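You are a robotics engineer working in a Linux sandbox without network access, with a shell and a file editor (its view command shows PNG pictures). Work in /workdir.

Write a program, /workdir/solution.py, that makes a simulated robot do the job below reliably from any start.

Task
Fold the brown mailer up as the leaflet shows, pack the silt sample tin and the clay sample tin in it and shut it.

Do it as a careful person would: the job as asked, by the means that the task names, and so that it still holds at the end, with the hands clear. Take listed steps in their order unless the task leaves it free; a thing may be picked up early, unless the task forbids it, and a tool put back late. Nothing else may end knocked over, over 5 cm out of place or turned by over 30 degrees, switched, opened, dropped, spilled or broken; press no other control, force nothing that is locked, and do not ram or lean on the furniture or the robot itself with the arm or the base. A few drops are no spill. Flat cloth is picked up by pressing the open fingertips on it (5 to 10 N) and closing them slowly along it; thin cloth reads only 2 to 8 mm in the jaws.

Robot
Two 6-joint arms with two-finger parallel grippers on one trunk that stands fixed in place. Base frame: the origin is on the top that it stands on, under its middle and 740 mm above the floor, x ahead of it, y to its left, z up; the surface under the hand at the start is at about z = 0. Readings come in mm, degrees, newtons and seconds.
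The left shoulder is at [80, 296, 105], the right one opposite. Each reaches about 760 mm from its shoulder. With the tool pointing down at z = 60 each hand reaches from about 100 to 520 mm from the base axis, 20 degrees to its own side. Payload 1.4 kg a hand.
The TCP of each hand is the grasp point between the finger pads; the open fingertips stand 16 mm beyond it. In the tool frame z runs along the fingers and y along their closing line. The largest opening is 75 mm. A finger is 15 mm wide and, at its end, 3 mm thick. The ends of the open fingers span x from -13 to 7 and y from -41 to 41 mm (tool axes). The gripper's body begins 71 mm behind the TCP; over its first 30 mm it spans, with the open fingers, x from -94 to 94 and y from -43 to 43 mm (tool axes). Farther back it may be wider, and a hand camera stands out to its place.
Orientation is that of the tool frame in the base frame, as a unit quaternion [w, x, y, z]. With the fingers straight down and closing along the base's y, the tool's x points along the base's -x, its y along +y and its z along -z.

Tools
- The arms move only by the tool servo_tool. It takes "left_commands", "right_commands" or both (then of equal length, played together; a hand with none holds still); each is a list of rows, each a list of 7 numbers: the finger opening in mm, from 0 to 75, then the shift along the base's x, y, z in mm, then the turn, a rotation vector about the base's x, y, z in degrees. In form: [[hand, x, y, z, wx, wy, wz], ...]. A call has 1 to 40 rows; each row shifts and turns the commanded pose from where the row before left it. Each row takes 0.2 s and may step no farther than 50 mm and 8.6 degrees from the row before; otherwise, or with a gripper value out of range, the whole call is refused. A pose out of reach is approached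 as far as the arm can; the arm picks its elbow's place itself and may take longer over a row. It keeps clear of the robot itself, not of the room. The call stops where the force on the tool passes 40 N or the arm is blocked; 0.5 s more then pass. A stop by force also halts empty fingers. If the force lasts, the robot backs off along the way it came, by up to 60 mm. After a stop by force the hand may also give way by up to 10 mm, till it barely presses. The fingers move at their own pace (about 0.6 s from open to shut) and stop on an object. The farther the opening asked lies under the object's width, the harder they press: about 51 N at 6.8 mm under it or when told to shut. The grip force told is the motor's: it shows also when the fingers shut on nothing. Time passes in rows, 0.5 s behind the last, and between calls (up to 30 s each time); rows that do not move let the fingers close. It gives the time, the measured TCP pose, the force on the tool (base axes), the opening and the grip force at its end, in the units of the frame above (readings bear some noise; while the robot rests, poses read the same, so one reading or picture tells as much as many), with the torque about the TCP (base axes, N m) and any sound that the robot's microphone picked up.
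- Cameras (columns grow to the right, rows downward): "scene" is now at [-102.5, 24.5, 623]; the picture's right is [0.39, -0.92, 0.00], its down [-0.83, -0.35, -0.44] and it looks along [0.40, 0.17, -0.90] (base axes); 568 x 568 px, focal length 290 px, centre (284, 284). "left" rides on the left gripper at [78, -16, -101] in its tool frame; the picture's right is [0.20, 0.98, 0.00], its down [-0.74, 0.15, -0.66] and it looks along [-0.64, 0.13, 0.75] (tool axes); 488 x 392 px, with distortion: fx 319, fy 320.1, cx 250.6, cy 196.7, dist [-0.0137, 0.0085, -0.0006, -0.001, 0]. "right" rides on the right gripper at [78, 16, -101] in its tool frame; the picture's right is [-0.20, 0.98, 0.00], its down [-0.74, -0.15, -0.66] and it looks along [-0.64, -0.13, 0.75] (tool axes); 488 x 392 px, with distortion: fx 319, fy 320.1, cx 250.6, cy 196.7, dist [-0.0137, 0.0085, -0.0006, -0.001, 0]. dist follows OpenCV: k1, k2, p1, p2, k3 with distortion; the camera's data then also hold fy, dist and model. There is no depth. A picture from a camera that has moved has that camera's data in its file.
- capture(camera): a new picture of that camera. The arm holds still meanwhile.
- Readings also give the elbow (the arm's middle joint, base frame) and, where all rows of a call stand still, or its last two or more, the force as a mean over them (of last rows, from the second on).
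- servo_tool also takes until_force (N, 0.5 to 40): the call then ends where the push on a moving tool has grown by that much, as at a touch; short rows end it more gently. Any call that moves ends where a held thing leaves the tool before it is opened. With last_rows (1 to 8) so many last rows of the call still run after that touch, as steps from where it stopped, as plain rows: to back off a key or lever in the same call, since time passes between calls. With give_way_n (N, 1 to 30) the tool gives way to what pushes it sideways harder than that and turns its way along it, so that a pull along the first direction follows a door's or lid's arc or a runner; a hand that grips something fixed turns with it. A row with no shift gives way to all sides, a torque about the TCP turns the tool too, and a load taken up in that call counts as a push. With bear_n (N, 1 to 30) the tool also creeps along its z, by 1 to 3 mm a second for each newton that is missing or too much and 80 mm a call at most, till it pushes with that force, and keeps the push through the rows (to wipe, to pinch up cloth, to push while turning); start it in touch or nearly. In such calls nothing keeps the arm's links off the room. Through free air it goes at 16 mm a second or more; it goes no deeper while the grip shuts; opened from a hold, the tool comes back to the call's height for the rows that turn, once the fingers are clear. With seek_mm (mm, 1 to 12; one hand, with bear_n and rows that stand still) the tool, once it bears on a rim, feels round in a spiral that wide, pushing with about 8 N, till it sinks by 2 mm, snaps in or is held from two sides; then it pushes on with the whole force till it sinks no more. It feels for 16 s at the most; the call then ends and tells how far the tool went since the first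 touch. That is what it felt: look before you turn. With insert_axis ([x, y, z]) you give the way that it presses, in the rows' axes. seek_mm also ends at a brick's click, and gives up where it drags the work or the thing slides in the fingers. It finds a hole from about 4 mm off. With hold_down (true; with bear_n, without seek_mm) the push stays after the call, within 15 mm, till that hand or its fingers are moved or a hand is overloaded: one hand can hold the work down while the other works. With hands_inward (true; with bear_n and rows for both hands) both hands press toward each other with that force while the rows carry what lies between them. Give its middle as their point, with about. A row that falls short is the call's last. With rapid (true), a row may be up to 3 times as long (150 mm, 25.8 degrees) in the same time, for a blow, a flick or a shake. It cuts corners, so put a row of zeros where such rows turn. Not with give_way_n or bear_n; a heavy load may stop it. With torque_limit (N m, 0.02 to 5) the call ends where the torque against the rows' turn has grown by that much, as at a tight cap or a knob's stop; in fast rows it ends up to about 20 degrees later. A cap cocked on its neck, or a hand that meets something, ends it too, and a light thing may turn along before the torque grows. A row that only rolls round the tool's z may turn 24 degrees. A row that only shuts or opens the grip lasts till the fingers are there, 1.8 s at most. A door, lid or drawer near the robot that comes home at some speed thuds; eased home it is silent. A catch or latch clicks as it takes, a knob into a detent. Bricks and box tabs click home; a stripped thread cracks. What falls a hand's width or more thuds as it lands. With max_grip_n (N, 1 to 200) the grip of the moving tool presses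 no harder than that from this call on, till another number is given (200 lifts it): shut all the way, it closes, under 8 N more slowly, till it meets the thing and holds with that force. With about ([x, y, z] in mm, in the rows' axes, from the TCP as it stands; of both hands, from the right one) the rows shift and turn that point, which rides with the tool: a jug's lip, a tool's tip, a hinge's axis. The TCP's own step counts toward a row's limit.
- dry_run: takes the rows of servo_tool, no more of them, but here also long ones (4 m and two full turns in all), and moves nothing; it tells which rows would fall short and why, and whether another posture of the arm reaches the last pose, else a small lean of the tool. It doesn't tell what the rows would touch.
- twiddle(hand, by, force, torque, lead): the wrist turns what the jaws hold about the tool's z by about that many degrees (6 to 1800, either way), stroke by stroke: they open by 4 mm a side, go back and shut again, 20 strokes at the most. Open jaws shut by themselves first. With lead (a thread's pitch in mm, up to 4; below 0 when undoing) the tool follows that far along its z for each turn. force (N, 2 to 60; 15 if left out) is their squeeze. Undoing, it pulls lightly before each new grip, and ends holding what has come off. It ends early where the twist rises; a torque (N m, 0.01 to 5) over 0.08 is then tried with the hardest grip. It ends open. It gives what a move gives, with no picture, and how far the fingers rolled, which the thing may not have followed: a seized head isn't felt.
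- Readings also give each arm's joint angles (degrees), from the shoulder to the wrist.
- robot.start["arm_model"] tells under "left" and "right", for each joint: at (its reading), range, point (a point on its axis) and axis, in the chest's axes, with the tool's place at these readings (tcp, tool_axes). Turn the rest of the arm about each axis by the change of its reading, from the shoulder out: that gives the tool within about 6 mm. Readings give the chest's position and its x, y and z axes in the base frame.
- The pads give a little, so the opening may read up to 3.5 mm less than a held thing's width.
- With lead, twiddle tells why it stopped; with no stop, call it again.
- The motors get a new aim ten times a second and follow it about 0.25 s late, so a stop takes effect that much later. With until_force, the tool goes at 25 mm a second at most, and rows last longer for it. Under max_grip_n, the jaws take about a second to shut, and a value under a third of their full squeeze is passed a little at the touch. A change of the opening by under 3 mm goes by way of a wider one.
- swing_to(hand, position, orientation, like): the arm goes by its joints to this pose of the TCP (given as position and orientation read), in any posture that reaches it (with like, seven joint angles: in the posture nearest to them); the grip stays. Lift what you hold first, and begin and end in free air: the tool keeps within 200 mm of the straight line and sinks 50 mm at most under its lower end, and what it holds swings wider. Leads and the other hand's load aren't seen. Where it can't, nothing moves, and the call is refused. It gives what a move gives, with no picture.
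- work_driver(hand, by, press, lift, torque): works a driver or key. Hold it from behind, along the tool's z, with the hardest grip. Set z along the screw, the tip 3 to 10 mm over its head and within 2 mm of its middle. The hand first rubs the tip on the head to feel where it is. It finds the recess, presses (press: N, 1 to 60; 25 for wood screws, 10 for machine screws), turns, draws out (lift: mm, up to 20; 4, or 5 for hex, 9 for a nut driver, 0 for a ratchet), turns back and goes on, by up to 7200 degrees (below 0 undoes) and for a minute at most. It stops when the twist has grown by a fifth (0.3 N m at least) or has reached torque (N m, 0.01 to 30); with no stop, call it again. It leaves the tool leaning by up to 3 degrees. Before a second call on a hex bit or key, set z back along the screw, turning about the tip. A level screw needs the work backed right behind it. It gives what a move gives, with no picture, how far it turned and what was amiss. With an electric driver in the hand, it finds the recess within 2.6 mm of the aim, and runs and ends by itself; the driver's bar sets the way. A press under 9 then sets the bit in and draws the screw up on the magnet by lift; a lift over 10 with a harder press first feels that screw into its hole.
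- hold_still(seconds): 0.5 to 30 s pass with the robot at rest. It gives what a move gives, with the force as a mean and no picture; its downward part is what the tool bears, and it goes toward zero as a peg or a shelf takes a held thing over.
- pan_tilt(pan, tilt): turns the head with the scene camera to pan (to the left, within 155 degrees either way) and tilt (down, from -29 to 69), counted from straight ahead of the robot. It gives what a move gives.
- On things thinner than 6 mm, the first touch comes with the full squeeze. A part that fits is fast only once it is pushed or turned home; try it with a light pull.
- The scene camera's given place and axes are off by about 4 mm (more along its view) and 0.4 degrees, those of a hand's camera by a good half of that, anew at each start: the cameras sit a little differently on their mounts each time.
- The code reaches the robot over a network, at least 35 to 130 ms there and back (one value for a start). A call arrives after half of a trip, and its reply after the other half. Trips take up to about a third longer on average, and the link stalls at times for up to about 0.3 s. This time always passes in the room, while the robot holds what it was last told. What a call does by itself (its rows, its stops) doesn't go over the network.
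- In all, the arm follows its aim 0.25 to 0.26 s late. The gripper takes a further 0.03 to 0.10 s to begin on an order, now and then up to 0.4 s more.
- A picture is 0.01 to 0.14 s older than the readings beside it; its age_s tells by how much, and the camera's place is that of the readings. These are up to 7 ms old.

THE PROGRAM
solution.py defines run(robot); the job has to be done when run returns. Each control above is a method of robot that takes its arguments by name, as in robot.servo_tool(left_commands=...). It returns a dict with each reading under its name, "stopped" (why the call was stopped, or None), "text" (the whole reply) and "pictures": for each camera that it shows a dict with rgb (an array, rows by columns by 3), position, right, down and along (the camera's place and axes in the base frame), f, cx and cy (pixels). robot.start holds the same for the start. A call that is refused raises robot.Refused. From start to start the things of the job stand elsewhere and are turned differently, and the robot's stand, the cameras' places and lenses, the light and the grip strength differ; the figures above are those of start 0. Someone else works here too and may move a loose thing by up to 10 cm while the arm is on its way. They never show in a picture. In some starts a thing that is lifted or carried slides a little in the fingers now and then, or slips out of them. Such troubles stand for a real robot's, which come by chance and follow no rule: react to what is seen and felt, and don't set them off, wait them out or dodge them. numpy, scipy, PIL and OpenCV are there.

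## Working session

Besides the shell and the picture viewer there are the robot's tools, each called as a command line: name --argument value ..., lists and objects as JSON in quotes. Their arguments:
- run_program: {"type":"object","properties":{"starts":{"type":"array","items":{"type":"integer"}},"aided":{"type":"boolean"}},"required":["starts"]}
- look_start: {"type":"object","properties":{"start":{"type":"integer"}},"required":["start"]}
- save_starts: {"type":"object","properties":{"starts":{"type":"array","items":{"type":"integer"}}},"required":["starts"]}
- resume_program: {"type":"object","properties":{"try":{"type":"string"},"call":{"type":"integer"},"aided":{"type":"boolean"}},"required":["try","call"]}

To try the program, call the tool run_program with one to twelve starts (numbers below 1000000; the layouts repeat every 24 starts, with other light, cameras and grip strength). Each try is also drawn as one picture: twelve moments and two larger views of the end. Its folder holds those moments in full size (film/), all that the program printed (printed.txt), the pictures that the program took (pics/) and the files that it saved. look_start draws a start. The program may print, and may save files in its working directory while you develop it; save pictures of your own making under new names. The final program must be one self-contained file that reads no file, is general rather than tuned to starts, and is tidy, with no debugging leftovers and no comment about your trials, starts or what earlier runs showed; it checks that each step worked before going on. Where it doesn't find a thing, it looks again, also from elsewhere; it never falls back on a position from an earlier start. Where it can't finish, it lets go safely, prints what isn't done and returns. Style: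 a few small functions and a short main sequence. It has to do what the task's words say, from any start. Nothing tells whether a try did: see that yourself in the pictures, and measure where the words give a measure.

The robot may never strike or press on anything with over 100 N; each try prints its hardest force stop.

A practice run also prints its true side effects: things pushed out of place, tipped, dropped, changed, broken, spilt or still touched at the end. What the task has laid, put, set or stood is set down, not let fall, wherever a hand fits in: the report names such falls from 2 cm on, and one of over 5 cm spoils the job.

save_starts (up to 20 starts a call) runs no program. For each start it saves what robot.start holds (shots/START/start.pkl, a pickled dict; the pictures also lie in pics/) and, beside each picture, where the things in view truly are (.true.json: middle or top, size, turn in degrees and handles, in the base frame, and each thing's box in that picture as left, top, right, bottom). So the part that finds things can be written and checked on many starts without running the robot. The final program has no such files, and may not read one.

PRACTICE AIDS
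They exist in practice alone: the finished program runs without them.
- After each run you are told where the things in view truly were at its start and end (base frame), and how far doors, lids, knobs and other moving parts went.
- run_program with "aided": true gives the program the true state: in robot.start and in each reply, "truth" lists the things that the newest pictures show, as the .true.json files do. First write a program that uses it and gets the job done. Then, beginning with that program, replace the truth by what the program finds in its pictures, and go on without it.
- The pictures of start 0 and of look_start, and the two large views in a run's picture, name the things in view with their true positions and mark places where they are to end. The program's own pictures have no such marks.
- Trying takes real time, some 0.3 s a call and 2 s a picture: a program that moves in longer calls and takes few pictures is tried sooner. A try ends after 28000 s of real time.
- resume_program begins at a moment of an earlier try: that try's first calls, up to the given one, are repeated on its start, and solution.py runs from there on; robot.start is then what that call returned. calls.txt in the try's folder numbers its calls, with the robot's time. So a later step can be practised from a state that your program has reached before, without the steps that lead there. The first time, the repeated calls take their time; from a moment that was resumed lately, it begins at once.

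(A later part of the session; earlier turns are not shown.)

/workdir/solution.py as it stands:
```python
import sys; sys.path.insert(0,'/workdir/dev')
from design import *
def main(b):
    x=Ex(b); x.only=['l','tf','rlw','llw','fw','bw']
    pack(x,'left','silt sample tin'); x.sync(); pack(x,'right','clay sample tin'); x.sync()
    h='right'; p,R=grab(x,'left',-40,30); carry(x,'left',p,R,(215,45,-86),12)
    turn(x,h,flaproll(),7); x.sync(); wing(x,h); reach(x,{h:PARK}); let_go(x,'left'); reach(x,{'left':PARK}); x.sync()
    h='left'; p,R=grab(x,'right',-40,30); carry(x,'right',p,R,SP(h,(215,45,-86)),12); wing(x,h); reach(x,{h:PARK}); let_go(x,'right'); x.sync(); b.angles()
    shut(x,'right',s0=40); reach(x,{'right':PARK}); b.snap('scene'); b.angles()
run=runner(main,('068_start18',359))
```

```bash
cd /workdir; grep -n "def stroke" -A3 dev/design.py | tail -4; cat runs/068_start18/printed.txt | cut -c1-170 | head -90; cat dev/topmap.py dev/mont.py
```

```text
292:def stroke(x,h,ws,hold=10,k=3):
293-    reach(x,{h:ws[0]}); run_way(x,h,ws[1:-k-2],0,False); run_way(x,h,ws[-k-2:-k]); x.b.call('hold_still',seconds=hold); x.show(h); run_way(x,h,ws[-k:],0,False)
294-def rollway(v=-10,l=38,l0=15,s0=30,s1=15,g=42):
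295-    """right side: from under the raised edge up, over and down between the jaws"""
284  l p [373.9 186.1 241.8] err [ 1.4 -0.2  1.1] [ 0.1 -0.6  0.6] F [1.8 0.  1.8] gap 39.6
287 gap 2.3 r [ 41.6 -56.4  28. ] F [-0.8  0.2 -1.1]  bw=86 fw=90 lfe=-25 low=0 @217,-17,2 -61 t0
290  r [ 45.2 -51.6  25.9] F [ -0.4  -0.1 -10.6]  bw=86 fw=91 lfe=-25 low=0 @166,-15,2 -90 t0
292  l [-123.9   50.2   22.8] F [0.2 0.1 1.7]  fw=91 lbe=17 lfe=-25 liw=1 llw=22 low=0 lwt=-0 @166,-15,2 -90 t0
293 lbe:50 l [-113.5   28.1   23.8] F [ 1.5 -0.6  0.9]  fw=91 lbe=49 lfe=-25 liw=1 llw=22 low=0 lwt=-0 @166,-15,2 -90 t0
294 lbe:95 l [-86.4  19.7  26.6] F [15.9 -2.  -8.2]  fw=91 lbe=91 lfe=-25 liw=1 llw=22 low=0 lwt=-0 @166,-15,2 -90 t0
295  l [-86.4  19.6  26.6] F [15.7 -1.9 -8. ]  fw=91 lbe=91 lfe=-25 liw=1 llw=22 low=0 lwt=-0 @166,-15,2 -90 t0
296  l [-142.2   34.8   54.3] F [-0.7  0.3  1.3]  fw=91 lbe=48 lfe=-25 liw=1 llw=22 low=0 lwt=-0 @166,-15,2 -90 t0
299  l [-88.5  16.9  31.5] F [ 2.3  2.3 -2.1]  fw=91 lbe=96 lfe=-25 liw=1 llw=22 low=0 lwt=-0 @166,-15,2 -90 t0
300 lbe:125 l [-66.6  23.7  31.7] F [ 1.2  0.5 -0.1]  bw=86 fw=91 lbe=124 lfe=-25 llw=22 low=0 lwt=-0 @166,-15,2 -90 t0
301 lbe:158 l [-51.9  42.3  32.3] F [-1.8 -1.   3.7]  bw=86 fw=91 lbe=165 llw=22 low=0 lwt=-0 @167,-15,2 -90 t0
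302  l [-51.8  42.5  32.5] F [-1.7 -1.   3.7]  bw=86 fw=91 lbe=165 llw=22 low=0 lwt=-0 @167,-14,2 -90 t0
303  l [-124.5   20.7   60.8] F [ 0.1 -0.1 -0.1]  fw=91 lbe=99 lfe=-25 liw=1 llw=22 low=0 lwt=-0 @167,-14,2 -90 t0
306  l [-102.7  -20.7   38.8] F [ 4.2  2.3 -5.6]  fw=91 lbe=99 lfe=65 liw=1 llw=22 low=0 lwt=-0 @167,-14,2 -90 t0
307 lfe:115 l [-74.4 -18.9  37.5] F [ 3.5 -0.8 -1.5]  fw=91 lbe=99 lfe=119 liw=1 llw=22 low=0 lwt=-0 @167,-14,2 -90 t0
308 lfe:147 l [-55.3 -33.4  38.6] F [ 4.7 -2.2 -3.8]  bw=86 fw=91 lbe=99 lfe=154 llw=22 low=0 lwt=-0 @167,-14,2 -90 t0
309  l [-55.3 -33.4  38.4] F [ 3.9 -1.9 -3. ]  bw=86 fw=91 lbe=99 lfe=154 llw=22 low=0 lwt=-0 @167,-14,2 -90 t0
310  l [-128.7  -18.7   67.8] F [ 0.8  0.1 -2.1]  fw=91 lbe=99 lfe=92 liw=1 llw=22 low=0 lwt=-0 @167,-14,2 -90 t0
  bw=86 fw=91 lbe=99 lfe=92 liw=1 llw=22 rbe=89 rfe=90 riw=98 row=90 rwt=81 @167,-14,2 -90 t0
313 gap 2.1 l [-96.6  46.7 118. ] F [ 1.3  0.3 -1.4]  bw=86 fw=91 lbe=99 lfe=92 llw=23 low=0 @167,-14,2 -90 t0
314  l [-93.   68.2 119.8] F [ 1.9 -2.1 -4.1]  bw=88 fw=91 lbe=99 lfe=92 llw=-33 @168,-14,2 -91 t0
315  l [-92.9  68.3 119.7] F [ 2.  -1.9 -4.6]  bw=88 fw=91 lbe=99 lfe=92 llw=-33 @168,-14,2 -91 t0
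316  l [-96.4  57.2 119.2] F [-0.   0.1 -0.8]  bw=88 fw=91 lbe=99 lfe=92 llw=-2 @168,-14,2 -91 t0
317  l [-137.3   58.8  156.5] F [ 1.4 -0.3 -1.4]  bw=88 fw=91 lbe=98 lfe=92 llw=-3 @168,-14,2 -91 t0
  bw=88 lbe=98 liw=1 llw=-3 l=1 rbe=90 riw=98 rlw=-6 row=90 rwt=81 tf=14 @168,-13,2 -91 t0
323 gap 2.3 l [-26.9 -57.5  29.6] F [-0.7  0.7 -3.1]  bw=88 fw=91 lbe=98 lfe=92 low=0 lwt=-0 @162,-13,2 -90 t0
326  l [-28.7 -50.8  29.3] F [-0.9  1.2 -8. ]  bw=88 fw=91 lbe=98 lfe=92 llw=-3 low=0 lwt=-0 @219,1,2 -117 t0
327 roll 21 l [-42.2 -52.4  47.4] F [ 1.  -0.6 -3.1]  bw=88 fw=91 lbe=98 lfe=92 low=20 lwt=-0 @223,7,32 -116 t20
328 roll 41 l [-62.1 -51.8  60.9] F [ 0.2 -0.3 -3.9]  bw=88 fw=91 lbe=98 lfe=92 liw=1 low=41 lwt=-0 @231,21,59 -116 t41
329 roll 62 l [-87.3 -53.2  66.9] F [  7.7  -0.6 -10.5]  bw=88 fw=91 lbe=98 lfe=91 liw=1 low=61 lwt=-0 @242,46,79 -117 t61
332  l [-27.8 -52.9  29.6] F [ 0.4 -0.3 -4.7]  bw=88 fw=91 lbe=98 lfe=91 low=32 lwt=-0 @220,2,3 -117 t1
337 gap 2.3 r [ 40.7 -55.1  28. ] F [-0.8  0.1 -0.9]  bw=88 fw=91 lfe=91 liw=1 low=32 lwt=-0 @217,4,2 -117 t0
  bw=88 fw=91 lfe=91 liw=1 llw=-3 low=32 rbe=90 rfe=90 riw=98 rlw=-6 row=90 rwt=81 @217,4,2 -117 t0
341  l [-105.5   -5.7   79. ] F [ 1.5  1.4 -3.2]  bw=88 fw=91 lbe=98 lfe=91 liw=4 llw=-3 low=86 lwt=5 @217,4,2 -117 t0
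342  l [-84.   -2.3  54.2] F [-0.4 -1.5 -2.4]  bw=88 fw=91 lbe=98 lfe=92 liw=10 llw=-3 low=90 lwt=92 @217,4,2 -117 t0
343  l [-72.5   4.1  14.1] F [-1.4  1.2 -2.8]  bw=88 fw=91 lbe=91 lfe=92 liw=49 llw=-3 low=89 lwt=98 @217,4,2 -117 t0
   ! 346 ['stopped in row 3 (left hand): the held thing left the tool; the commanded pose is now the measured one']
   ! 348 ['stopped in row 3 (left hand): the held thing left the tool; the commanded pose is now the measured one']
349 9.2 l [-88.1  -3.2  19.1] F [ 1.5 -1.2  3.7]  bw=88 fw=91 lbe=90 lfe=90 liw=110 llw=-3 low=90 lwt=70 @216,11,4 -116 t1
   ! 350 ['heard: click, click', 'stopped in row 7 (left hand): the held thing left the tool; the commanded pose is now the measured one']
351 9.4 l [-85.8   0.4  12.1] F [ 0.5  3.8 -7.4]  bw=88 fw=91 lbe=90 lfe=90 liw=100 llw=-3 low=90 lwt=80 @216,6,2 -117 t0
352  l [-86.7   0.3  13.6] F [ 0.7 -0.7  1.5]  bw=88 fw=91 lbe=90 lfe=90 liw=100 llw=-3 low=90 lwt=80 @216,7,2 -117 t0
353  l [-85.4   0.6  15.2] F [ 0.5  1.7 -3.5]  bw=88 fw=91 lbe=90 lfe=90 liw=99 llw=-3 low=90 lwt=80 @216,7,2 -117 t0
  bw=88 fw=91 lbe=90 lfe=90 liw=99 llw=-3 low=90 lwt=80 rbe=90 rfe=90 riw=98 row=90 rwt=81 @216,7,2 -116 t0
  lbe=90 lfe=90 liw=99 llw=-3 low=90 lwt=80 rbe=90 rlw=-6 rwt=81 tf=14 @216,7,2 -116 t0
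from flat import *
def top(st,k=.36):
    s=pickle.load(open(f'/workdir/shots/{st}/start.pkl','rb')); c=s['pictures']['scene']; T=json.load(open(f'/workdir/shots/{st}/pics/000_scene.true.json'))['things']
    im=warp(c,np.zeros(3),-Y,-X,(-700,700),(-750,400),k); px=lambda p:(int((-p[1]+700)*k),int((-p[0]+750)*k))
    for t in T:
        if t['name']=='mailer leaflet':
            R=rot(Z,t['yaw']); P=[np.array(t['centre'])+R@[a*210,b*96.5,0] for a,b in((1,1),(1,-1),(-1,-1),(-1,1))]; cv2.polylines(im,[np.array([px(p) for p in P])],True,(255,0,255),1)
        if 'tin' in t['name']: cv2.circle(im,px(t['centre']),int(24*k),(255,0,0),1)
        if t['name']=='brown mailer':
            R=rot(Z,t['yaw']); cv2.polylines(im,[np.array([px(np.array(t['centre'])+R@[*p,0]) for p in outline(HALF)])],True,(0,255,0),1)
    for p in((0,0),(60,300),(60,-300)): cv2.circle(im,px(p),int(45*k),(0,255,255),1)
    for xx in range(0,700,100): cv2.circle(im,px((xx,0)),1,(255,255,0),-1)
    cv2.putText(im,str(st),(5,20),0,.7,(255,255,0),2); return im
if __name__=='__main__':
    L=[top(int(a)) for a in sys.argv[1:]]; L+=[L[0]*0]*(-len(L)%3); out(np.vstack([np.hstack(L[i:i+3]) for i in range(0,len(L),3)]))
import sys,glob
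from PIL import Image,ImageDraw
def mont(files,out='/tmp/m.png',cols=3,scale=1.0,flip=True,crop=None):
    ims=[]
    for f in files:
        im=Image.open(f).convert('RGB')
        if flip and ('left' in f or 'right' in f): im=im.rotate(180)
        elif crop: im=im.crop(crop)
        im=im.resize((int(im.width*scale),int(im.height*scale)),Image.LANCZOS); ImageDraw.Draw(im).text((3,3),f.split('/')[-1],fill=(255,0,0)); ims.append(im)
    w=max(i.width for i in ims);h=max(i.height for i in ims); cols=min(cols,len(ims))
    M=Image.new('RGB',(w*cols,h*((len(ims)+cols-1)//cols)))
    for k,im in enumerate(ims): M.paste(im,(w*(k%cols),h*(k//cols)))
    M.save(out)
def last(): return sorted(glob.glob('/workdir/runs/*'),key=lambda s:int(s.split('/')[-1].split('_')[0]))[-1]
if __name__=='__main__':
    import argparse
    a=argparse.ArgumentParser(); a.add_argument('-r',default=None); a.add_argument('-c',type=int,default=3); a.add_argument('-s',type=float,default=1); a.add_argument('-p',default='*'); a.add_argument('-i',default=None); a.add_argument('-k',default=None); a.add_argument('-o',default='/tmp/m.png')
    a=a.parse_args(); d=glob.glob(f'/workdir/runs/{a.r}_*')[0] if a.r else last()
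    fs=[f for f in sorted(glob.glob(f'{d}/pics/{a.p}.png')) if '/000_' not in f]
    if a.i: fs=eval(f'fs[{a.i}]') if ':' in a.i else [fs[int(k)] for k in a.i.split(',')]
    print(d,len(fs)); mont(fs,a.o,a.c,a.s,crop=eval(a.k) if a.k else None)
```

```bash
cd /workdir; for r in 036 037 038 039 040 041 042 043 044 045 046 058 059 060 061 062 063 064 065 066 067; do echo "=== $r"; cat runs/${r}_start18/solution.py | grep -v '^import\|^from' | cut -c1-330; done | head -150
```

```text
=== 036
def main(b):
    x=Ex(b); x.only=['tf','l','bw','fw']; h='right'
    pin=W([-20,5,3],aim(210,15,-45)); ws=backway(0,-90,1,-5,18)[:12]; ws[11].p[1]-=12
    reach(x,{h:ws[0],'left':hi(pin)}); do_pin(x,'left',pin,16,(0,2,0)); x.sync()
    z=land(x,{h:(ws[1].p[:2],ws[1].R)})[h]; run_way(x,h,ws[2:],z); b.snap('scene'); b.call('hold_still',seconds=5)
    x.path(h,[([0,110,175],ws[11].R),([20,190,200],rot(Y,25)@aim(90,-15,-90))]); x.show(h); b.snap('scene'); b.angles()
run=runner(main,('028_start18',13))
=== 037
def main(b):
    x=Ex(b); x.only=['tf','l','bw','fw','rlw']; h='right'
    pin=W([-20,-3,3],aim(210,15,-45)); ws=wingway(-75,45,0,50)
    reach(x,{h:ws[0],'left':hi(pin)}); do_pin(x,'left',pin,18,(0,1,0)); x.sync()
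    z=land(x,{h:(ws[1].p[:2],ws[1].R)})[h]; run_way(x,h,ws[2:-3],z); b.snap('scene'); b.call('hold_still',seconds=5)
    run_way(x,h,ws[-3:],z); b.snap('scene'); b.angles()
run=runner(main,('034_start18',84))
=== 038
def trial(x,h,u,N,g,l0,side,k=.3):
    b=x.b; c=np.array([u,54,0.]); d=D(90); L=208; rad=lambda t:d*np.cos(np.radians(t))+Z*np.sin(np.radians(t)); R=lambda t:rot(d,side)@aim(90,l0-k*t,-90)
    def off(t): y=R(t)[:,1]; return -y*np.sign(y@d)*(g/2-2.5)*(g>0)+2.5*d*(g==0)-2.5*d*(g>0)
    reach(x,{h:W(c+d*(L+10)+off(0)+Z*35,R(10),g)})
    z=land(x,{h:((c+d*(L+8)+off(0))[:2],R(0))},z=off(0)[2],g=g)[h]-off(0)[2]; x.path(h,[(c+d*L+off(0)+Z*(z-2),R(0),g,-N*d)],2); print('trial',N,g,l0,side)
    for t in (0,4,8,12,16,20,25,30,35,40,45):
        if t: x.path(h,[(c+rad(t)*L+off(t)+Z*(z-.5),R(t),g,-N*rad(t)+1*rad(t+90))],4)
        if mock(x): continue
        A=angles_now(x); Rr,tt=card.panels(A)['tf']; E=Rr@[u,262,0]+tt; rel=Rr.T@(x.tip(h)-off(t)-Z*z-E)
        print(f" {t}: bw {A['bw']:.1f} l {A['l']:.1f} tf {A['tf']:.1f}",rel,x.spring(h))
        if t>5 and rel[2]>8: break
    x.path(h,[(x.tip(h)+d*12,R(t),g)]); x.path(h,[(c+d*(L+10)+off(0)+Z*40,R(10),g)],20); b.snap('scene'); b.angles(); x.sync()
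    return mock(x) or angles_now(x)['bw']+angles_now(x)['l']<4
def main(b):
    x=Ex(b); x.only=['tf','l','bw']; h='right'
    pin=W([-20,5,3],aim(210,15,-45)); reach(x,{h:W([10,230,40],aim(90,0,-90),75),'left':hi(pin)}); do_pin(x,'left',pin,16,(0,2,0)); x.sync()
    trial(x,h,30,3,74,4.5,0) and trial(x,h,30,5,74,4.5,0) and trial(x,h,30,7,74,4.5,0)
run=runner(main,('028_start18',13))
=== 039
def main(b):
    x=Ex(b); x.only=['tf','l','bw','rlw']; h='right'
    pin=W([-20,-5,3],aim(210,15,-45)); ws=rearway(10,2,0,(3,25))[:13]
    reach(x,{h:ws[0],'left':hi(pin)}); do_pin(x,'left',pin,18,(0,2,0)); x.sync()
    z=land(x,{h:(ws[1].p[:2],ws[1].R)})[h]; run_way(x,h,ws[2:],z); b.snap('scene'); b.call('hold_still',seconds=5)
    x.path(h,[(lidpt(88,115,80,8),ws[-1].R),(lidpt(135,125,80,8),ws[-1].R)]); x.show(h); b.snap('scene'); b.angles()
run=runner(main,('028_start18',13))
=== 040
def main(b):
    x=Ex(b); x.only=['tf','l','bw','rlw']; h='right'
    pin=W([-20,-5,3],aim(210,15,-45)); ws=rearway(7,2,38,az1=12,u1=100)
    reach(x,{h:ws[0],'left':hi(pin)}); do_pin(x,'left',pin,18,(0,2,0)); x.sync()
    z=land(x,{h:(ws[1].p[:2],ws[1].R)},z=ws[1].p[2],g=50)[h]-ws[1].p[2]; run_way(x,h,ws[2:],z); b.snap('scene'); b.call('hold_still',seconds=5)
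    x.path(h,[(x.tip(h)+[5,30,0],ws[-1].R,50),(x.tip(h)+[50,30,20],ws[-1].R,50)]); x.show(h); b.snap('scene'); b.angles()
run=runner(main,('028_start18',13))
=== 041
def main(b):
    x=Ex(b); x.only=['tf','l','bw','rlw']; h='right'
    ws=rearway2(10,8,0,(15,28))[:11]
    x.path(h,[(x.tip(h)+[0,0,30],x.R.T@b.pose(h)[1],74)]); reach(x,{h:ws[0]})
    run_way(x,h,ws[1:],1); b.snap('scene'); b.call('hold_still',seconds=5)
    x.path(h,[(lidpt(88,115,80,8),ws[-1].R),(lidpt(135,125,80,8),ws[-1].R)]); x.show(h); b.snap('scene'); b.angles()
run=runner(main,('038_start18',45))
=== 042
def main(b):
    x=Ex(b); x.only=['tf','l','bw','rlw']; h='right'
    pin=W([-20,-5,3],aim(210,15,-45)); ws=rearway2(10,8,0,(12,25))[:11]
    reach(x,{h:ws[0],'left':hi(pin)}); do_pin(x,'left',pin,18,(0,2,0)); x.sync()
    z=land(x,{h:(ws[1].p[:2],ws[1].R)})[h]; run_way(x,h,ws[2:],z); b.snap('scene'); b.call('hold_still',seconds=10); x.show(h)
    x.path(h,[(lidpt(98,122,80,4),ws[-1].R),(lidpt(98,125,65,4),ws[-1].R),(lidpt(145,125,65,4),ws[-1].R)]); x.show(h); b.snap('scene'); b.angles()
run=runner(main,('034_start18',84))
=== 043
def main(b):
    x=Ex(b); x.only=['tf','l','bw','rlw','low','lwt']; h='right'
    up(x,['left']); x.path(h,[(x.tip(h)+[50,0,0],x.R.T@b.pose(h)[1])],20)
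    slide(x,'left',(0,-10),(185,0),14)
    pin=W([-155,10,3],aim(180,20,90)); ws=lidway(5,3,5,25,18)
    reach(x,{h:ws[0],'left':hi(pin)}); do_pin(x,'left',pin,22,(0,2,0)); x.sync()
    run_way(x,h,ws[1:-4]); b.snap('scene')
    for k in range(2): b.call('hold_still',seconds=30); x.show(h)
    run_way(x,h,ws[-4:]); up(x,['left']); b.snap('scene'); b.angles()
run=runner(main,('042_start18',104))
=== 044
def main(b):
    x=Ex(b); x.only=['fw','bw','rfe','lfe']; h='right'
    up(x,['left']); x.path(h,[(x.tip(h)+[50,0,0],x.R.T@b.pose(h)[1])],20)
    R=aim(210,15,-30); reach(x,{'left':W([8,15,45],R)}); x.path('left',[([8,20,9],R),([8,56+97,9],R)],12); x.show('left')
    x.path('left',[([8,56+70,9],R),([8,56+60,45],R)],20); b.snap('scene'); x.sync([200,0,-85]); b.angles()
    pin=W([-40,15,3],aim(150,25,30)); ws=prise('fw',(-25,-54),-90,54.5,90,17,k=.15)
    reach(x,{'left':hi(pin),h:ws[0]}); do_pin(x,'left',pin,24,(0,-5,0)); x.sync()
    z=land(x,{h:(ws[1].p[:2],ws[1].R)})[h]; run_way(x,h,ws[2:],z); b.snap('scene')
    x.path(h,[(x.tip(h)+[0,-10,20],ws[0].R)]); b.snap('scene'); b.angles()
run=runner(main,('042_start18',104))
=== 045
def main(b):
    x=Ex(b); x.only=['fw','bw']; h='right'
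    ws=over('fw',(-25,-54),-90,54.5,90,11,l0=5,l1=30,N=12)
    x.path(h,[(ws[0].p,ws[0].R)]); run_way(x,h,ws[1:-3]); b.snap('scene')
    for k in range(2): b.call('hold_still',seconds=30); x.show(h)
    run_way(x,h,ws[-3:]); b.snap('scene'); b.angles()
run=runner(main,('044_start18',133))
=== 046
def main(b):
    x=Ex(b); x.only=['fw','bw','l','rfe','rbe']; h='right'
    reach(x,{h:W([150,-20,80],aim(0,20,-90))})
    R=aim(150,15,60); x.path('left',[([-40,10,12],aim(150,25,30)),([-15,-20,12],R),([-15,-48-33,12],R)],10); x.path('left',[([-15,-45,12],R),([-25,-45,70],R)],15); b.snap('scene'); x.sync([160,30,-90]); b.angles()
    pin=W([-155,10,3],aim(180,20,90)); ws=lidway(5,3,5,25,18,u=76,t0=44)
    reach(x,{h:ws[0],'left':hi(pin)}); do_pin(x,'left',pin,22,(0,2,0)); x.sync()
    run_way(x,h,ws[1:-4]); w=ws[-5]; x.path(h,[(w.p,w.R,0,lidn(140)*11)]); x.show(h); b.snap('scene')
    for k in range(2): b.call('hold_still',seconds=30); x.show(h)
    run_way(x,h,ws[-4:]); b.snap('scene'); b.angles()
run=runner(main,('045_start18',149))
=== 058
def main(b):
    x=Ex(b); h='right'; x.only=['fw','bw','rfe','rbe','row','rwt','riw']
    lift(x,'left',75); reach(x,{h:PARK}); p,R=grab(x,'left',-40,30); carry(x,'left',p,R,(165,10,-90),12)
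    stroke(x,h,ear('rbe',(-28,10,50,95,145),(21,51,12),(-29,33,57),z=16,q=40,into=(30,0,20),out=(25,-10,35))); b.snap('scene'); x.sync()
    stroke(x,h,ear('rfe',(-28,10,50,95,145),(-27,24,72),(5,36,7),into=(20,-10,40),z=16,q=38,out=(20,0,50))); b.snap('scene'); b.angles()
    reach(x,{h:PARK}); let_go(x,'left'); reach(x,{'left':PARK}); b.snap('scene'); x.sync(); b.angles()
    p,R=grab(x,h,-25,0); carry(x,h,p,R,(225,0,-62),5); tumble(x,h,p,R,62); let_go(x,h)
    ws=rollway(); reach(x,{h:ws[0]}); b.snap('scene'); x.sync(); p,R=grab(x,'left',-40,30); x.path('left',[(p,R,0,-Z*15)]); b.snap('scene'); b.angles()
run=runner(main,('057_start18',178))
=== 059
def main(b):
    x=Ex(b); h='right'; x.only=['fw','bw','rfe','rbe','row','rwt','riw']
    R=rollway()[-1].R
    for g in(19,15,11.5): x.path(h,[([82,-10,22],R,g)]*3); x.show(h,str(b.r['right_finger_gap'])); b.snap('scene')
    let_go(x,'left'); w=W([83,8,61],O(205,58,281)); reach(x,{'left':W(w.p+[-25,-10,20],w.R)}); x.path('left',[(w.p+Z*6,w.R,0)]); b.snap('scene'); x.show('left')
    for F in(3,6,10,14): x.path('left',[(w.p-Z*2,w.R,0,[F*.3,0,-F])],3); x.show('left'); x.show(h); b.snap('left'); b.angles(only=x.only)
    x.path(h,[([82,-10,22],R,0)]*4); x.show(h,str(b.r['right_finger_gap']))
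    x.path(h,[([82,-10,22],R,35)]*4); x.show(h); lift(x,'left',80); x.show(h); b.snap('scene'); b.angles()
run=runner(main,('053_start18',274))
=== 060
def main(b):
    x=Ex(b); h='right'; x.only=['fw','bw','rfe','rbe','row','rwt','riw']
    R=rollway()[-1].R
    for g in(19,15,11.5): x.path(h,[([82,-10,22],R,g)]*3); x.show(h,str(b.r['right_finger_gap'])); b.snap('scene')
    let_go(x,'left'); w=W([83,12,61],O(200,60,281)); reach(x,{'left':W(w.p+[-25,0,15],w.R)}); x.path('left',[(w.p+Z*6,w.R,0)]); b.snap('scene'); x.show('left')
    for F in(3,6,10,14): x.path('left',[(w.p-Z*2,w.R,0,[F*.3,0,-F])],3); x.show('left'); x.show(h); b.snap('left'); b.angles(only=x.only)
    x.path(h,[([82,-10,22],R,0)]*4); x.show(h,str(b.r['right_finger_gap']))
    x.path(h,[([82,-10,22],R,35)]*4); x.show(h); lift(x,'left',80); x.show(h); b.snap('scene'); b.angles()
run=runner(main,('053_start18',274))
=== 061
def main(b):
    x=Ex(b); h='right'; x.only=['fw','bw','rfe','rbe','row','rwt','riw']
    lift(x,'left',75); reach(x,{h:PARK}); p,R=grab(x,'left',-40,30); carry(x,'left',p,R,(165,10,-90),12)
    stroke(x,h,ear('rbe',(72,110,140,160),(-45,35,40),(-50,35,40),z=14,q=38,out=(30,-10,30))); b.snap('scene'); x.sync()
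    stroke(x,h,ear('rfe',(-28,10,50,95,130,158),(-27,24,72),(5,36,7),into=(20,-10,40),z=18,q=38,out=(20,0,50))); b.snap('scene'); b.angles()
    ws=nudge(); reach(x,{h:ws[0]}); run_way(x,h,ws[1:5],0,False); run_way(x,h,ws[5:],0,False)
    reach(x,{h:PARK}); let_go(x,'left'); reach(x,{'left':PARK}); b.snap('scene'); x.sync(); b.angles()
    p,R=grab(x,h,-25,0); carry(x,h,p,R,(225,0,-62),5); tumble(x,h,p,R,62); let_go(x,h)
    ws=rollway(); reach(x,{h:ws[0]}); b.snap('scene'); x.sync(); p,R=grab(x,'left',-40,30); x.path('left',[(p,R,0,-Z*15)]); b.snap('scene'); b.angles()
run=runner(main,('057_start18',199))
=== 062
```

```bash
cd /workdir; for r in 032 033 034 035 062 063 064 065 066 067; do echo "=== $r"; cat runs/${r}_start18/solution.py | grep -v '^import\|^from' | cut -c1-330; done | head -150; cat runs/034_start18/printed.txt | cut -c1-140 | tail -22; cat runs/042_start18/printed.txt | cut -c1-140
```

```text
=== 032
def main(b):
    x=Ex(b); x.only=['tf']; h='right'
    rad=lambda t:rot(X,t)@Y; c=np.array([10,213.6,0]); L=50.9; N=11; z=0.3
    R=rot(Y,10)@aim(90,1,-90); b.snap(h)
    x.path(h,[(c+Y*L+Z*(z-2.5),R,0,-N*Y)],2); x.show(h); b.snap(h)
    for t in (3,6,10,14,18,22,26,30,35,40):
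        x.path(h,[(c+rad(t)*L+Z*(z-.5),R,0,-N*rad(t)+3*rad(t+90))],2); x.show(h,t); b.snap(h)
        if not mock(x) and t>6 and b.truth['tuck flap']['now']<t/3: break
run=runner(main,('031_start18',20))
=== 033
def main(b):
    x=Ex(b); x.only=['tf']; h='right'
    rad=lambda t:rot(X,t)@Y; c=np.array([10,213.6,0])
    for g,lean,roll in ((0,1,-90),(0,-8,-90),(0,9,-90),(60,6,-90),(0,1,-60),(0,1,-120)):
        R=rot(Y,8)@aim(90,lean,roll); off=-R[:,1]*np.sign(R[1,1])*g/2; L=48.4+(1 if g else 2.5 if roll==-90 else 4); out=[]
        for N in (4,6,8,10):
            with contextlib.redirect_stdout(io.StringIO()):
                x.path(h,[(x.tip(h)*[1,1,0]+Z*(14+off[2]),b.cmd[h][1] if 0 else R,g),(c+Y*(L+5)+Z*12+off,R,g)],15); z=land(x,{h:((c+Y*(L+5)+off)[:2],R)},off[2],g=g)[h]-off[2]
            x.path(h,[(c+Y*L+Z*(z-2.5)+off,R,g,-11*Y)],3); t0=x.tip(h)
            x.path(h,[(c+Y*L+Z*(z-1.5)+off,R,g,-N*Y)]+[(c+rad(t)*L+Z*(z-.5)+off,R,g,-N*rad(t)+3*rad(t+90)) for t in (7,14)],2)
            if mock(x): continue
            a=b.truth['tuck flap']['now']; t=x.tip(h); out.append(f'N{N}: {a:.1f} dz {t[2]-t0[2]-48.4*np.sin(np.radians(a)):.1f} F {x.spring(h)[1:]}')
            x.path(h,[(c+rad(4)*L+Z*z+off,R,g,-2*Y),(c+Y*(L+8)+Z*(z+8)+off,R,g)] if a>5 else [(c+Y*(L+8)+Z*(z+12)+off,R,g)],10); x.sync()
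        print(g,lean,roll,'z %.1f'%z,*out)
run=runner(main,('031_start18',20))
=== 034
def trial(x,h,name,c,az,L,roll,side,N,k):
    b=x.b; c=np.array([*c,0.]); d=D(az); rad=lambda t:d*np.cos(np.radians(t))+Z*np.sin(np.radians(t)); R=lambda t:rot(d,side)@aim(az,1-k*t,roll)
    z=land(x,{h:((c+d*(L+8))[:2],R(0))})[h]; x.path(h,[(c+d*(L+2.5)+Z*(z-2.5),R(0),0,-N*d)],2); t0=x.tip(h); print(name,N,k,t0)
    for t in (8,14,20,25,30,35,40,45,50,55):
        x.path(h,[(c+rad(t)*(L+2)+Z*(z-.5),R(t),0,-N*rad(t)+3*rad(t+90))],2)
        if mock(x): continue
        a=b.truth[name]['now']; p=x.tip(h)-c-Z*(t0[2]+1.5); F=x.spring(h); print(f' {t}: {a:.1f} rad {p@rad(a):.1f} tan {p@rad(a+90):.1f} Fr {-F@rad(a):.1f} Ft {F@rad(a+90):.1f}')
        if t>10 and a<t/3: break
    x.path(h,[(x.tip(h)+d*8,R(t))]); x.path(h,[(c+d*(L+10)+Z*50,R(0))],20)
def main(b):
    x=Ex(b); x.only=['tf']; h='right'
    pin=W([0,145,3],aim(-135,25,-90)); x.path('left',[(x.tip('left')*[1,1,0]+Z*2.7,pin.R,0,[3,8,-29])]); x.show('left')
    trial(x,h,'tuck flap',(10,213.6),90,48.4,-90,10,17,0); up(x,['left']); b.snap('scene'); x.sync()
    pin=W([-10,165,3],aim(-150,25,-90)); ws=flip('rlw',(77,168),0,43,-90)
    reach(x,{'right':ws[0],'left':hi(pin)}); do_pin(x,'left',pin,22,(5,2,0)); x.sync(); trial(x,h,'right lid wing',(77,168),0,43,-90,0,10,.35); up(x,['left']); b.snap('scene'); x.sync()
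    pin=W([10,165,3],aim(-30,25,90)); ws=flip('llw',(-77,168),180,43,90)
    reach(x,{'left':ws[0],'right':hi(pin)}); do_pin(x,'right',pin,22,(-5,2,0)); x.sync(); trial(x,'left','left lid wing',(-77,168),180,43,90,0,10,0); up(x,['right']); b.snap('scene'); x.sync()
run=runner(main,('031_start18',20))
=== 035
def main(b):
    x=Ex(b); x.only=['tf','l','bw','fw']; h='right'
    pin=W([-20,5,3],aim(210,15,-45)); ws=backway(0,-90,1,-5,18)[:12]; ws[11].p[1]-=12
    reach(x,{h:ws[0],'left':hi(pin)}); do_pin(x,'left',pin,16,(0,2,0)); x.sync()
    z=land(x,{h:(ws[1].p[:2],ws[1].R)})[h]; run_way(x,h,ws[2:],z); b.snap('scene'); b.call('hold_still',seconds=5)
    x.path(h,[([0,110,175],ws[11].R),([20,190,200],rot(Y,25)@aim(90,-15,-90))]); x.show(h); b.snap('scene'); b.angles()
run=runner(main,('028_start18',13))
=== 062
def main(b):
    x=Ex(b); h='right'; x.only=['fw','bw','rfe','rbe','row','rwt','riw']; K=dict(into=(20,0,25),out=(25,0,30))
    lift(x,'left',75); reach(x,{h:PARK}); b.snap('scene'); x.sync(); p,R=grab(x,'left',-40,30); carry(x,'left',p,R,(168,15,-90),12)
    stroke(x,h,ear('rbe',(-28,10,50,95),(14,37,-77),(-2,53,-109),z=22,**K),1); b.snap('right'); x.sync()
    stroke(x,h,ear('rbe',(45,90,125,158),(-36,38,22),(-25,39,57),z=27,**K)); b.snap('right'); b.angles(); x.sync()
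    stroke(x,h,ear('rfe',(-28,20,70,115,155),(-5,18,103),(13,49,18),z=34,**K)); b.snap('scene'); b.angles()
    ws=nudge(); reach(x,{h:ws[0]}); run_way(x,h,ws[1:5],0,False); run_way(x,h,ws[5:],0,False)
    reach(x,{h:PARK}); let_go(x,'left'); reach(x,{'left':PARK}); b.snap('scene'); x.sync(); b.angles()
    p,R=grab(x,h,-25,0); carry(x,h,p,R,(225,0,-62),5); tumble(x,h,p,R,62); let_go(x,h)
    ws=rollway(); reach(x,{h:ws[0]}); b.snap('scene'); x.sync(); p,R=grab(x,'left',-40,30); x.path('left',[(p,R,0,-Z*15)]); b.snap('scene'); b.angles()
run=runner(main,('057_start18',178))
=== 063
def main(b):
    x=Ex(b); h='right'; x.only=['bw','rfe','rbe','row','rwt','riw']
    ws=rollway(); reach(x,{h:ws[0]}); run_way(x,h,ws[1:7],0,False); run_way(x,h,ws[7:])
    x.path(h,[ws[-1].t()]*4); x.show(h,str(b.r['right_finger_gap']))
    x.path(h,[(ws[-1].p,ws[-1].R,35)]*4); x.show(h); b.snap('scene'); b.angles()
run=runner(main,('062_start18',232))
=== 064
def main(b):
    x=Ex(b); h='right'; x.only=['fw','bw','l','rlw','rfe','rbe','row','rwt','riw']
    turn(x,h,wingturn((22,-35,-3),45,0)); b.snap('right'); b.angles()
    reach(x,{h:PARK}); let_go(x,'left'); reach(x,{'left':PARK}); b.snap('scene'); x.sync(); b.angles()
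    p,R=grab(x,h,-25,0); carry(x,h,p,R,(225,0,-62),5); tumble(x,h,p,R,62); let_go(x,h)
    ws=rollway(); reach(x,{h:ws[0]}); b.snap('scene'); x.sync(); p,R=grab(x,'left',-40,30); x.path('left',[(p,R,0,-Z*15)]); b.snap('scene'); b.angles(); x.sync()
    x.only=['bw','rfe','rbe','row','rwt','riw']
    ws=rollway(); reach(x,{h:ws[0]}); run_way(x,h,ws[1:7],0,False); run_way(x,h,ws[7:])
    x.path(h,[ws[-1].t()]*4); x.show(h,str(b.r['right_finger_gap']))
    x.path(h,[(ws[-1].p,ws[-1].R,35)]*4); x.show(h); b.snap('scene'); b.angles()
run=runner(main,('062_start18',210))
=== 065
def main(b):
    x=Ex(b); h='right'; x.only=['bw','rfe','rbe','row','rwt','riw']; R=rollway()[-1].R
    x.path(h,[([78,0,20],R,38),([76,0,10],R,38)],4); x.show(h)
    for u,z,g in((78,11,27),(80,13,21),(82,15,15),(84,16,10.5)): x.path(h,[([u,0,z],R,g)]*3); x.show(h,str(b.r['right_finger_gap']))
    x.path(h,[([84,0,10],R,10.5)]*2); x.show(h,str(b.r['right_finger_gap']))
    x.path(h,[([84,0,14],R,35)]*4); x.show(h); b.snap('scene'); b.angles()
run=runner(main,('064_start18',251))
=== 066
def main(b):
    x=Ex(b); h='right'; x.only=['rbe','row','rwt','riw']; R=rollway()[-1].R
    def show(t): x.show(h,f"{t} {b.r['right_finger_gap']} {b.r['right_grip_force']}")
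    for g in(13,11.5,10.5,9,6):
        x.path(h,[([83,0,23],R,22)]*3); x.path(h,[([84,0,23],R,g)]*4); show(g)
        x.path(h,[([84,0,10],R,g)],2); show('down')
    x.path(h,[([84,0,14],R,35)]*4); x.show(h); b.snap('right'); b.angles()
run=runner(main,('065_start18',261))
=== 067
def main(b):
    x=Ex(b); x.only=['fw','bw','lfe','lbe','low','lwt','liw','llw']
    withdraw(x,'right'); reach(x,{'right':PARK}); let_go(x,'left'); reach(x,{'left':PARK}); b.snap('scene'); x.sync()
    h='left'; p,R=grab(x,'right',-40,30); carry(x,'right',p,R,SP(h,(168,15,-90)),12); ears(x,h,True)
    reach(x,{h:PARK}); let_go(x,'right'); reach(x,{'right':PARK}); b.snap('scene'); x.sync(); b.angles(); side(x,h)
    reach(x,{h:PARK}); let_go(x,'right'); reach(x,{'right':PARK}); b.snap('scene'); x.sync(); b.angles()
run=runner(main,('066_start18',279))
 20: 16.7 rad 43.7 tan -0.6 Fr 8.3 Ft 6.3
 25: 22.4 rad 43.7 tan -0.3 Fr 8.1 Ft 5.1
 30: 26.4 rad 43.6 tan -0.2 Fr 8.1 Ft 5.4
 35: 32.3 rad 43.7 tan -0.1 Fr 8.1 Ft 4.5
 40: 37.7 rad 43.2 tan 0.2 Fr 8.3 Ft 4.2
 45: 41.7 rad 43.4 tan 0.4 Fr 7.9 Ft 4.4
 50: 45.9 rad 43.3 tan 0.4 Fr 8.2 Ft 5.1
 55: 45.9 rad 43.4 tan 0.7 Fr 4.7 Ft 7.2
66 land 3.9 r [  8.1 168.7   3. ] F [ -5.7   6.4 -12.9]  tf=14 @105,9,2 -81 t0
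67 pin r [  9.8 167.   -0.6] F [ -6.3   1.2 -20.1]  tf=14 @105,9,2 -81 t0
69 land 0.0 l [-128.6  167.3   -0.6] F [  0.6  -2.1 -11.1]  tf=14 @105,9,2 -81 t0
left lid wing 10 0 [-119.   166.9    0.3]
 8: 7.5 rad 41.6 tan -0.6 Fr 9.4 Ft 2.1
 14: 11.2 rad 41.6 tan -0.5 Fr 8.4 Ft 6.9
 20: 17.3 rad 41.7 tan 0.2 Fr 8.6 Ft 4.9
 25: 21.9 rad 41.5 tan 0.3 Fr 8.1 Ft 6.0
 30: 27.9 rad 41.7 tan 0.7 Fr 9.0 Ft 3.7
 35: 31.6 rad 41.6 tan 0.8 Fr 7.4 Ft 6.2
 40: 35.7 rad 41.8 tan 1.1 Fr 7.3 Ft 6.0
 45: 39.8 rad 41.9 tan 1.2 Fr 6.0 Ft 6.7
 50: 45.0 rad 42.2 tan 1.2 Fr 6.4 Ft 5.9
 55: 50.3 rad 42.5 tan 1.3 Fr 8.0 Ft 4.3
88 land 3.3 l [-20.7  -4.8   2.5] F [  1.5   2.7 -12.5]  bw=-0 l=0 rlw=20 tf=14 @105,9,2 -81 t0
89 pin l [-21.6  -5.2   2.4] F [ -0.1   1.8 -15.6]  bw=0 l=0 rlw=20 tf=14 @105,9,2 -81 t0
91 land 2.4 r [ 99.2 209.7   1.7] F [ -1.8  -3.1 -11.2]  bw=0 l=0 rlw=20 tf=14 @106,9,2 -81 t0
92  r [ 96.5 201.6   3.5] F [ 0.  -6.5 -2. ]  bw=0 l=0 rlw=20 tf=14 @106,9,2 -81 t0
93 bw:8 r [ 96.6 200.3  20.2] F [ 1.1 -5.   4. ]  bw=4 l=4 rlw=22 tf=14 @105,9,2 -81 t0
94 bw:18 r [ 96.6 194.2  44.5] F [ 0.6 -5.5  0.9]  bw=10 l=9 rlw=25 tf=14 @105,9,2 -81 t0
95 bw:30 r [ 96.7 180.5  70.2] F [ 0.4 -4.8  0.6]  bw=18 l=13 rlw=33 tf=14 @105,9,2 -81 t0
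96 bw:42 r [ 97.8 161.9  94.1] F [-1.2 -4.2 -3. ]  bw=29 l=13 rlw=35 tf=14 @105,9,2 -81 t0
97 bw:55 r [ 97.6 139.7 113.2] F [-1.8 -4.1 -4.4]  bw=40 l=13 rlw=40 tf=14 @105,9,2 -81 t0
98 bw:70 r [ 99.  104.2 124.5] F [-2.3 -3.9 -7.7]  bw=54 l=12 rlw=46 tf=14 @105,9,2 -81 t0
99 bw:85 r [100.4  66.2 123.4] F [-4.3 -3.4 -9.5]  bw=71 l=9 rlw=47 tf=14 @105,9,2 -81 t0
100 bw:100 r [ 98.6  32.6 117.9] F [ -5.2  -3.  -10.5]  bw=87 l=9 rlw=50 tf=14 @105,9,2 -81 t0
102  r [ 98.5  32.2 117.7] F [-4.7 -2.8 -9.6]  bw=88 l=8 rlw=50 tf=14 @105,9,2 -81 t0
103  r [146.6 112.7 111.7] F [-2.3 -1.8 -6.8]  bw=46 l=1 rlw=27 tf=14 @105,9,2 -81 t0
  bw=46 l=1 rlw=27 tf=14 @105,9,2 -81 t0
```

```bash
cd /workdir; python3 dev/topmap.py 0 2 6 7 10 11 12 14 15 16 17 18; cp /tmp/m.png /tmp/a.png;  python3 dev/topmap.py 20 23 1 3 4 8 9 13 19 5 21 22; cp /tmp/m.png /tmp/b.png
```

```text
(no output)
```

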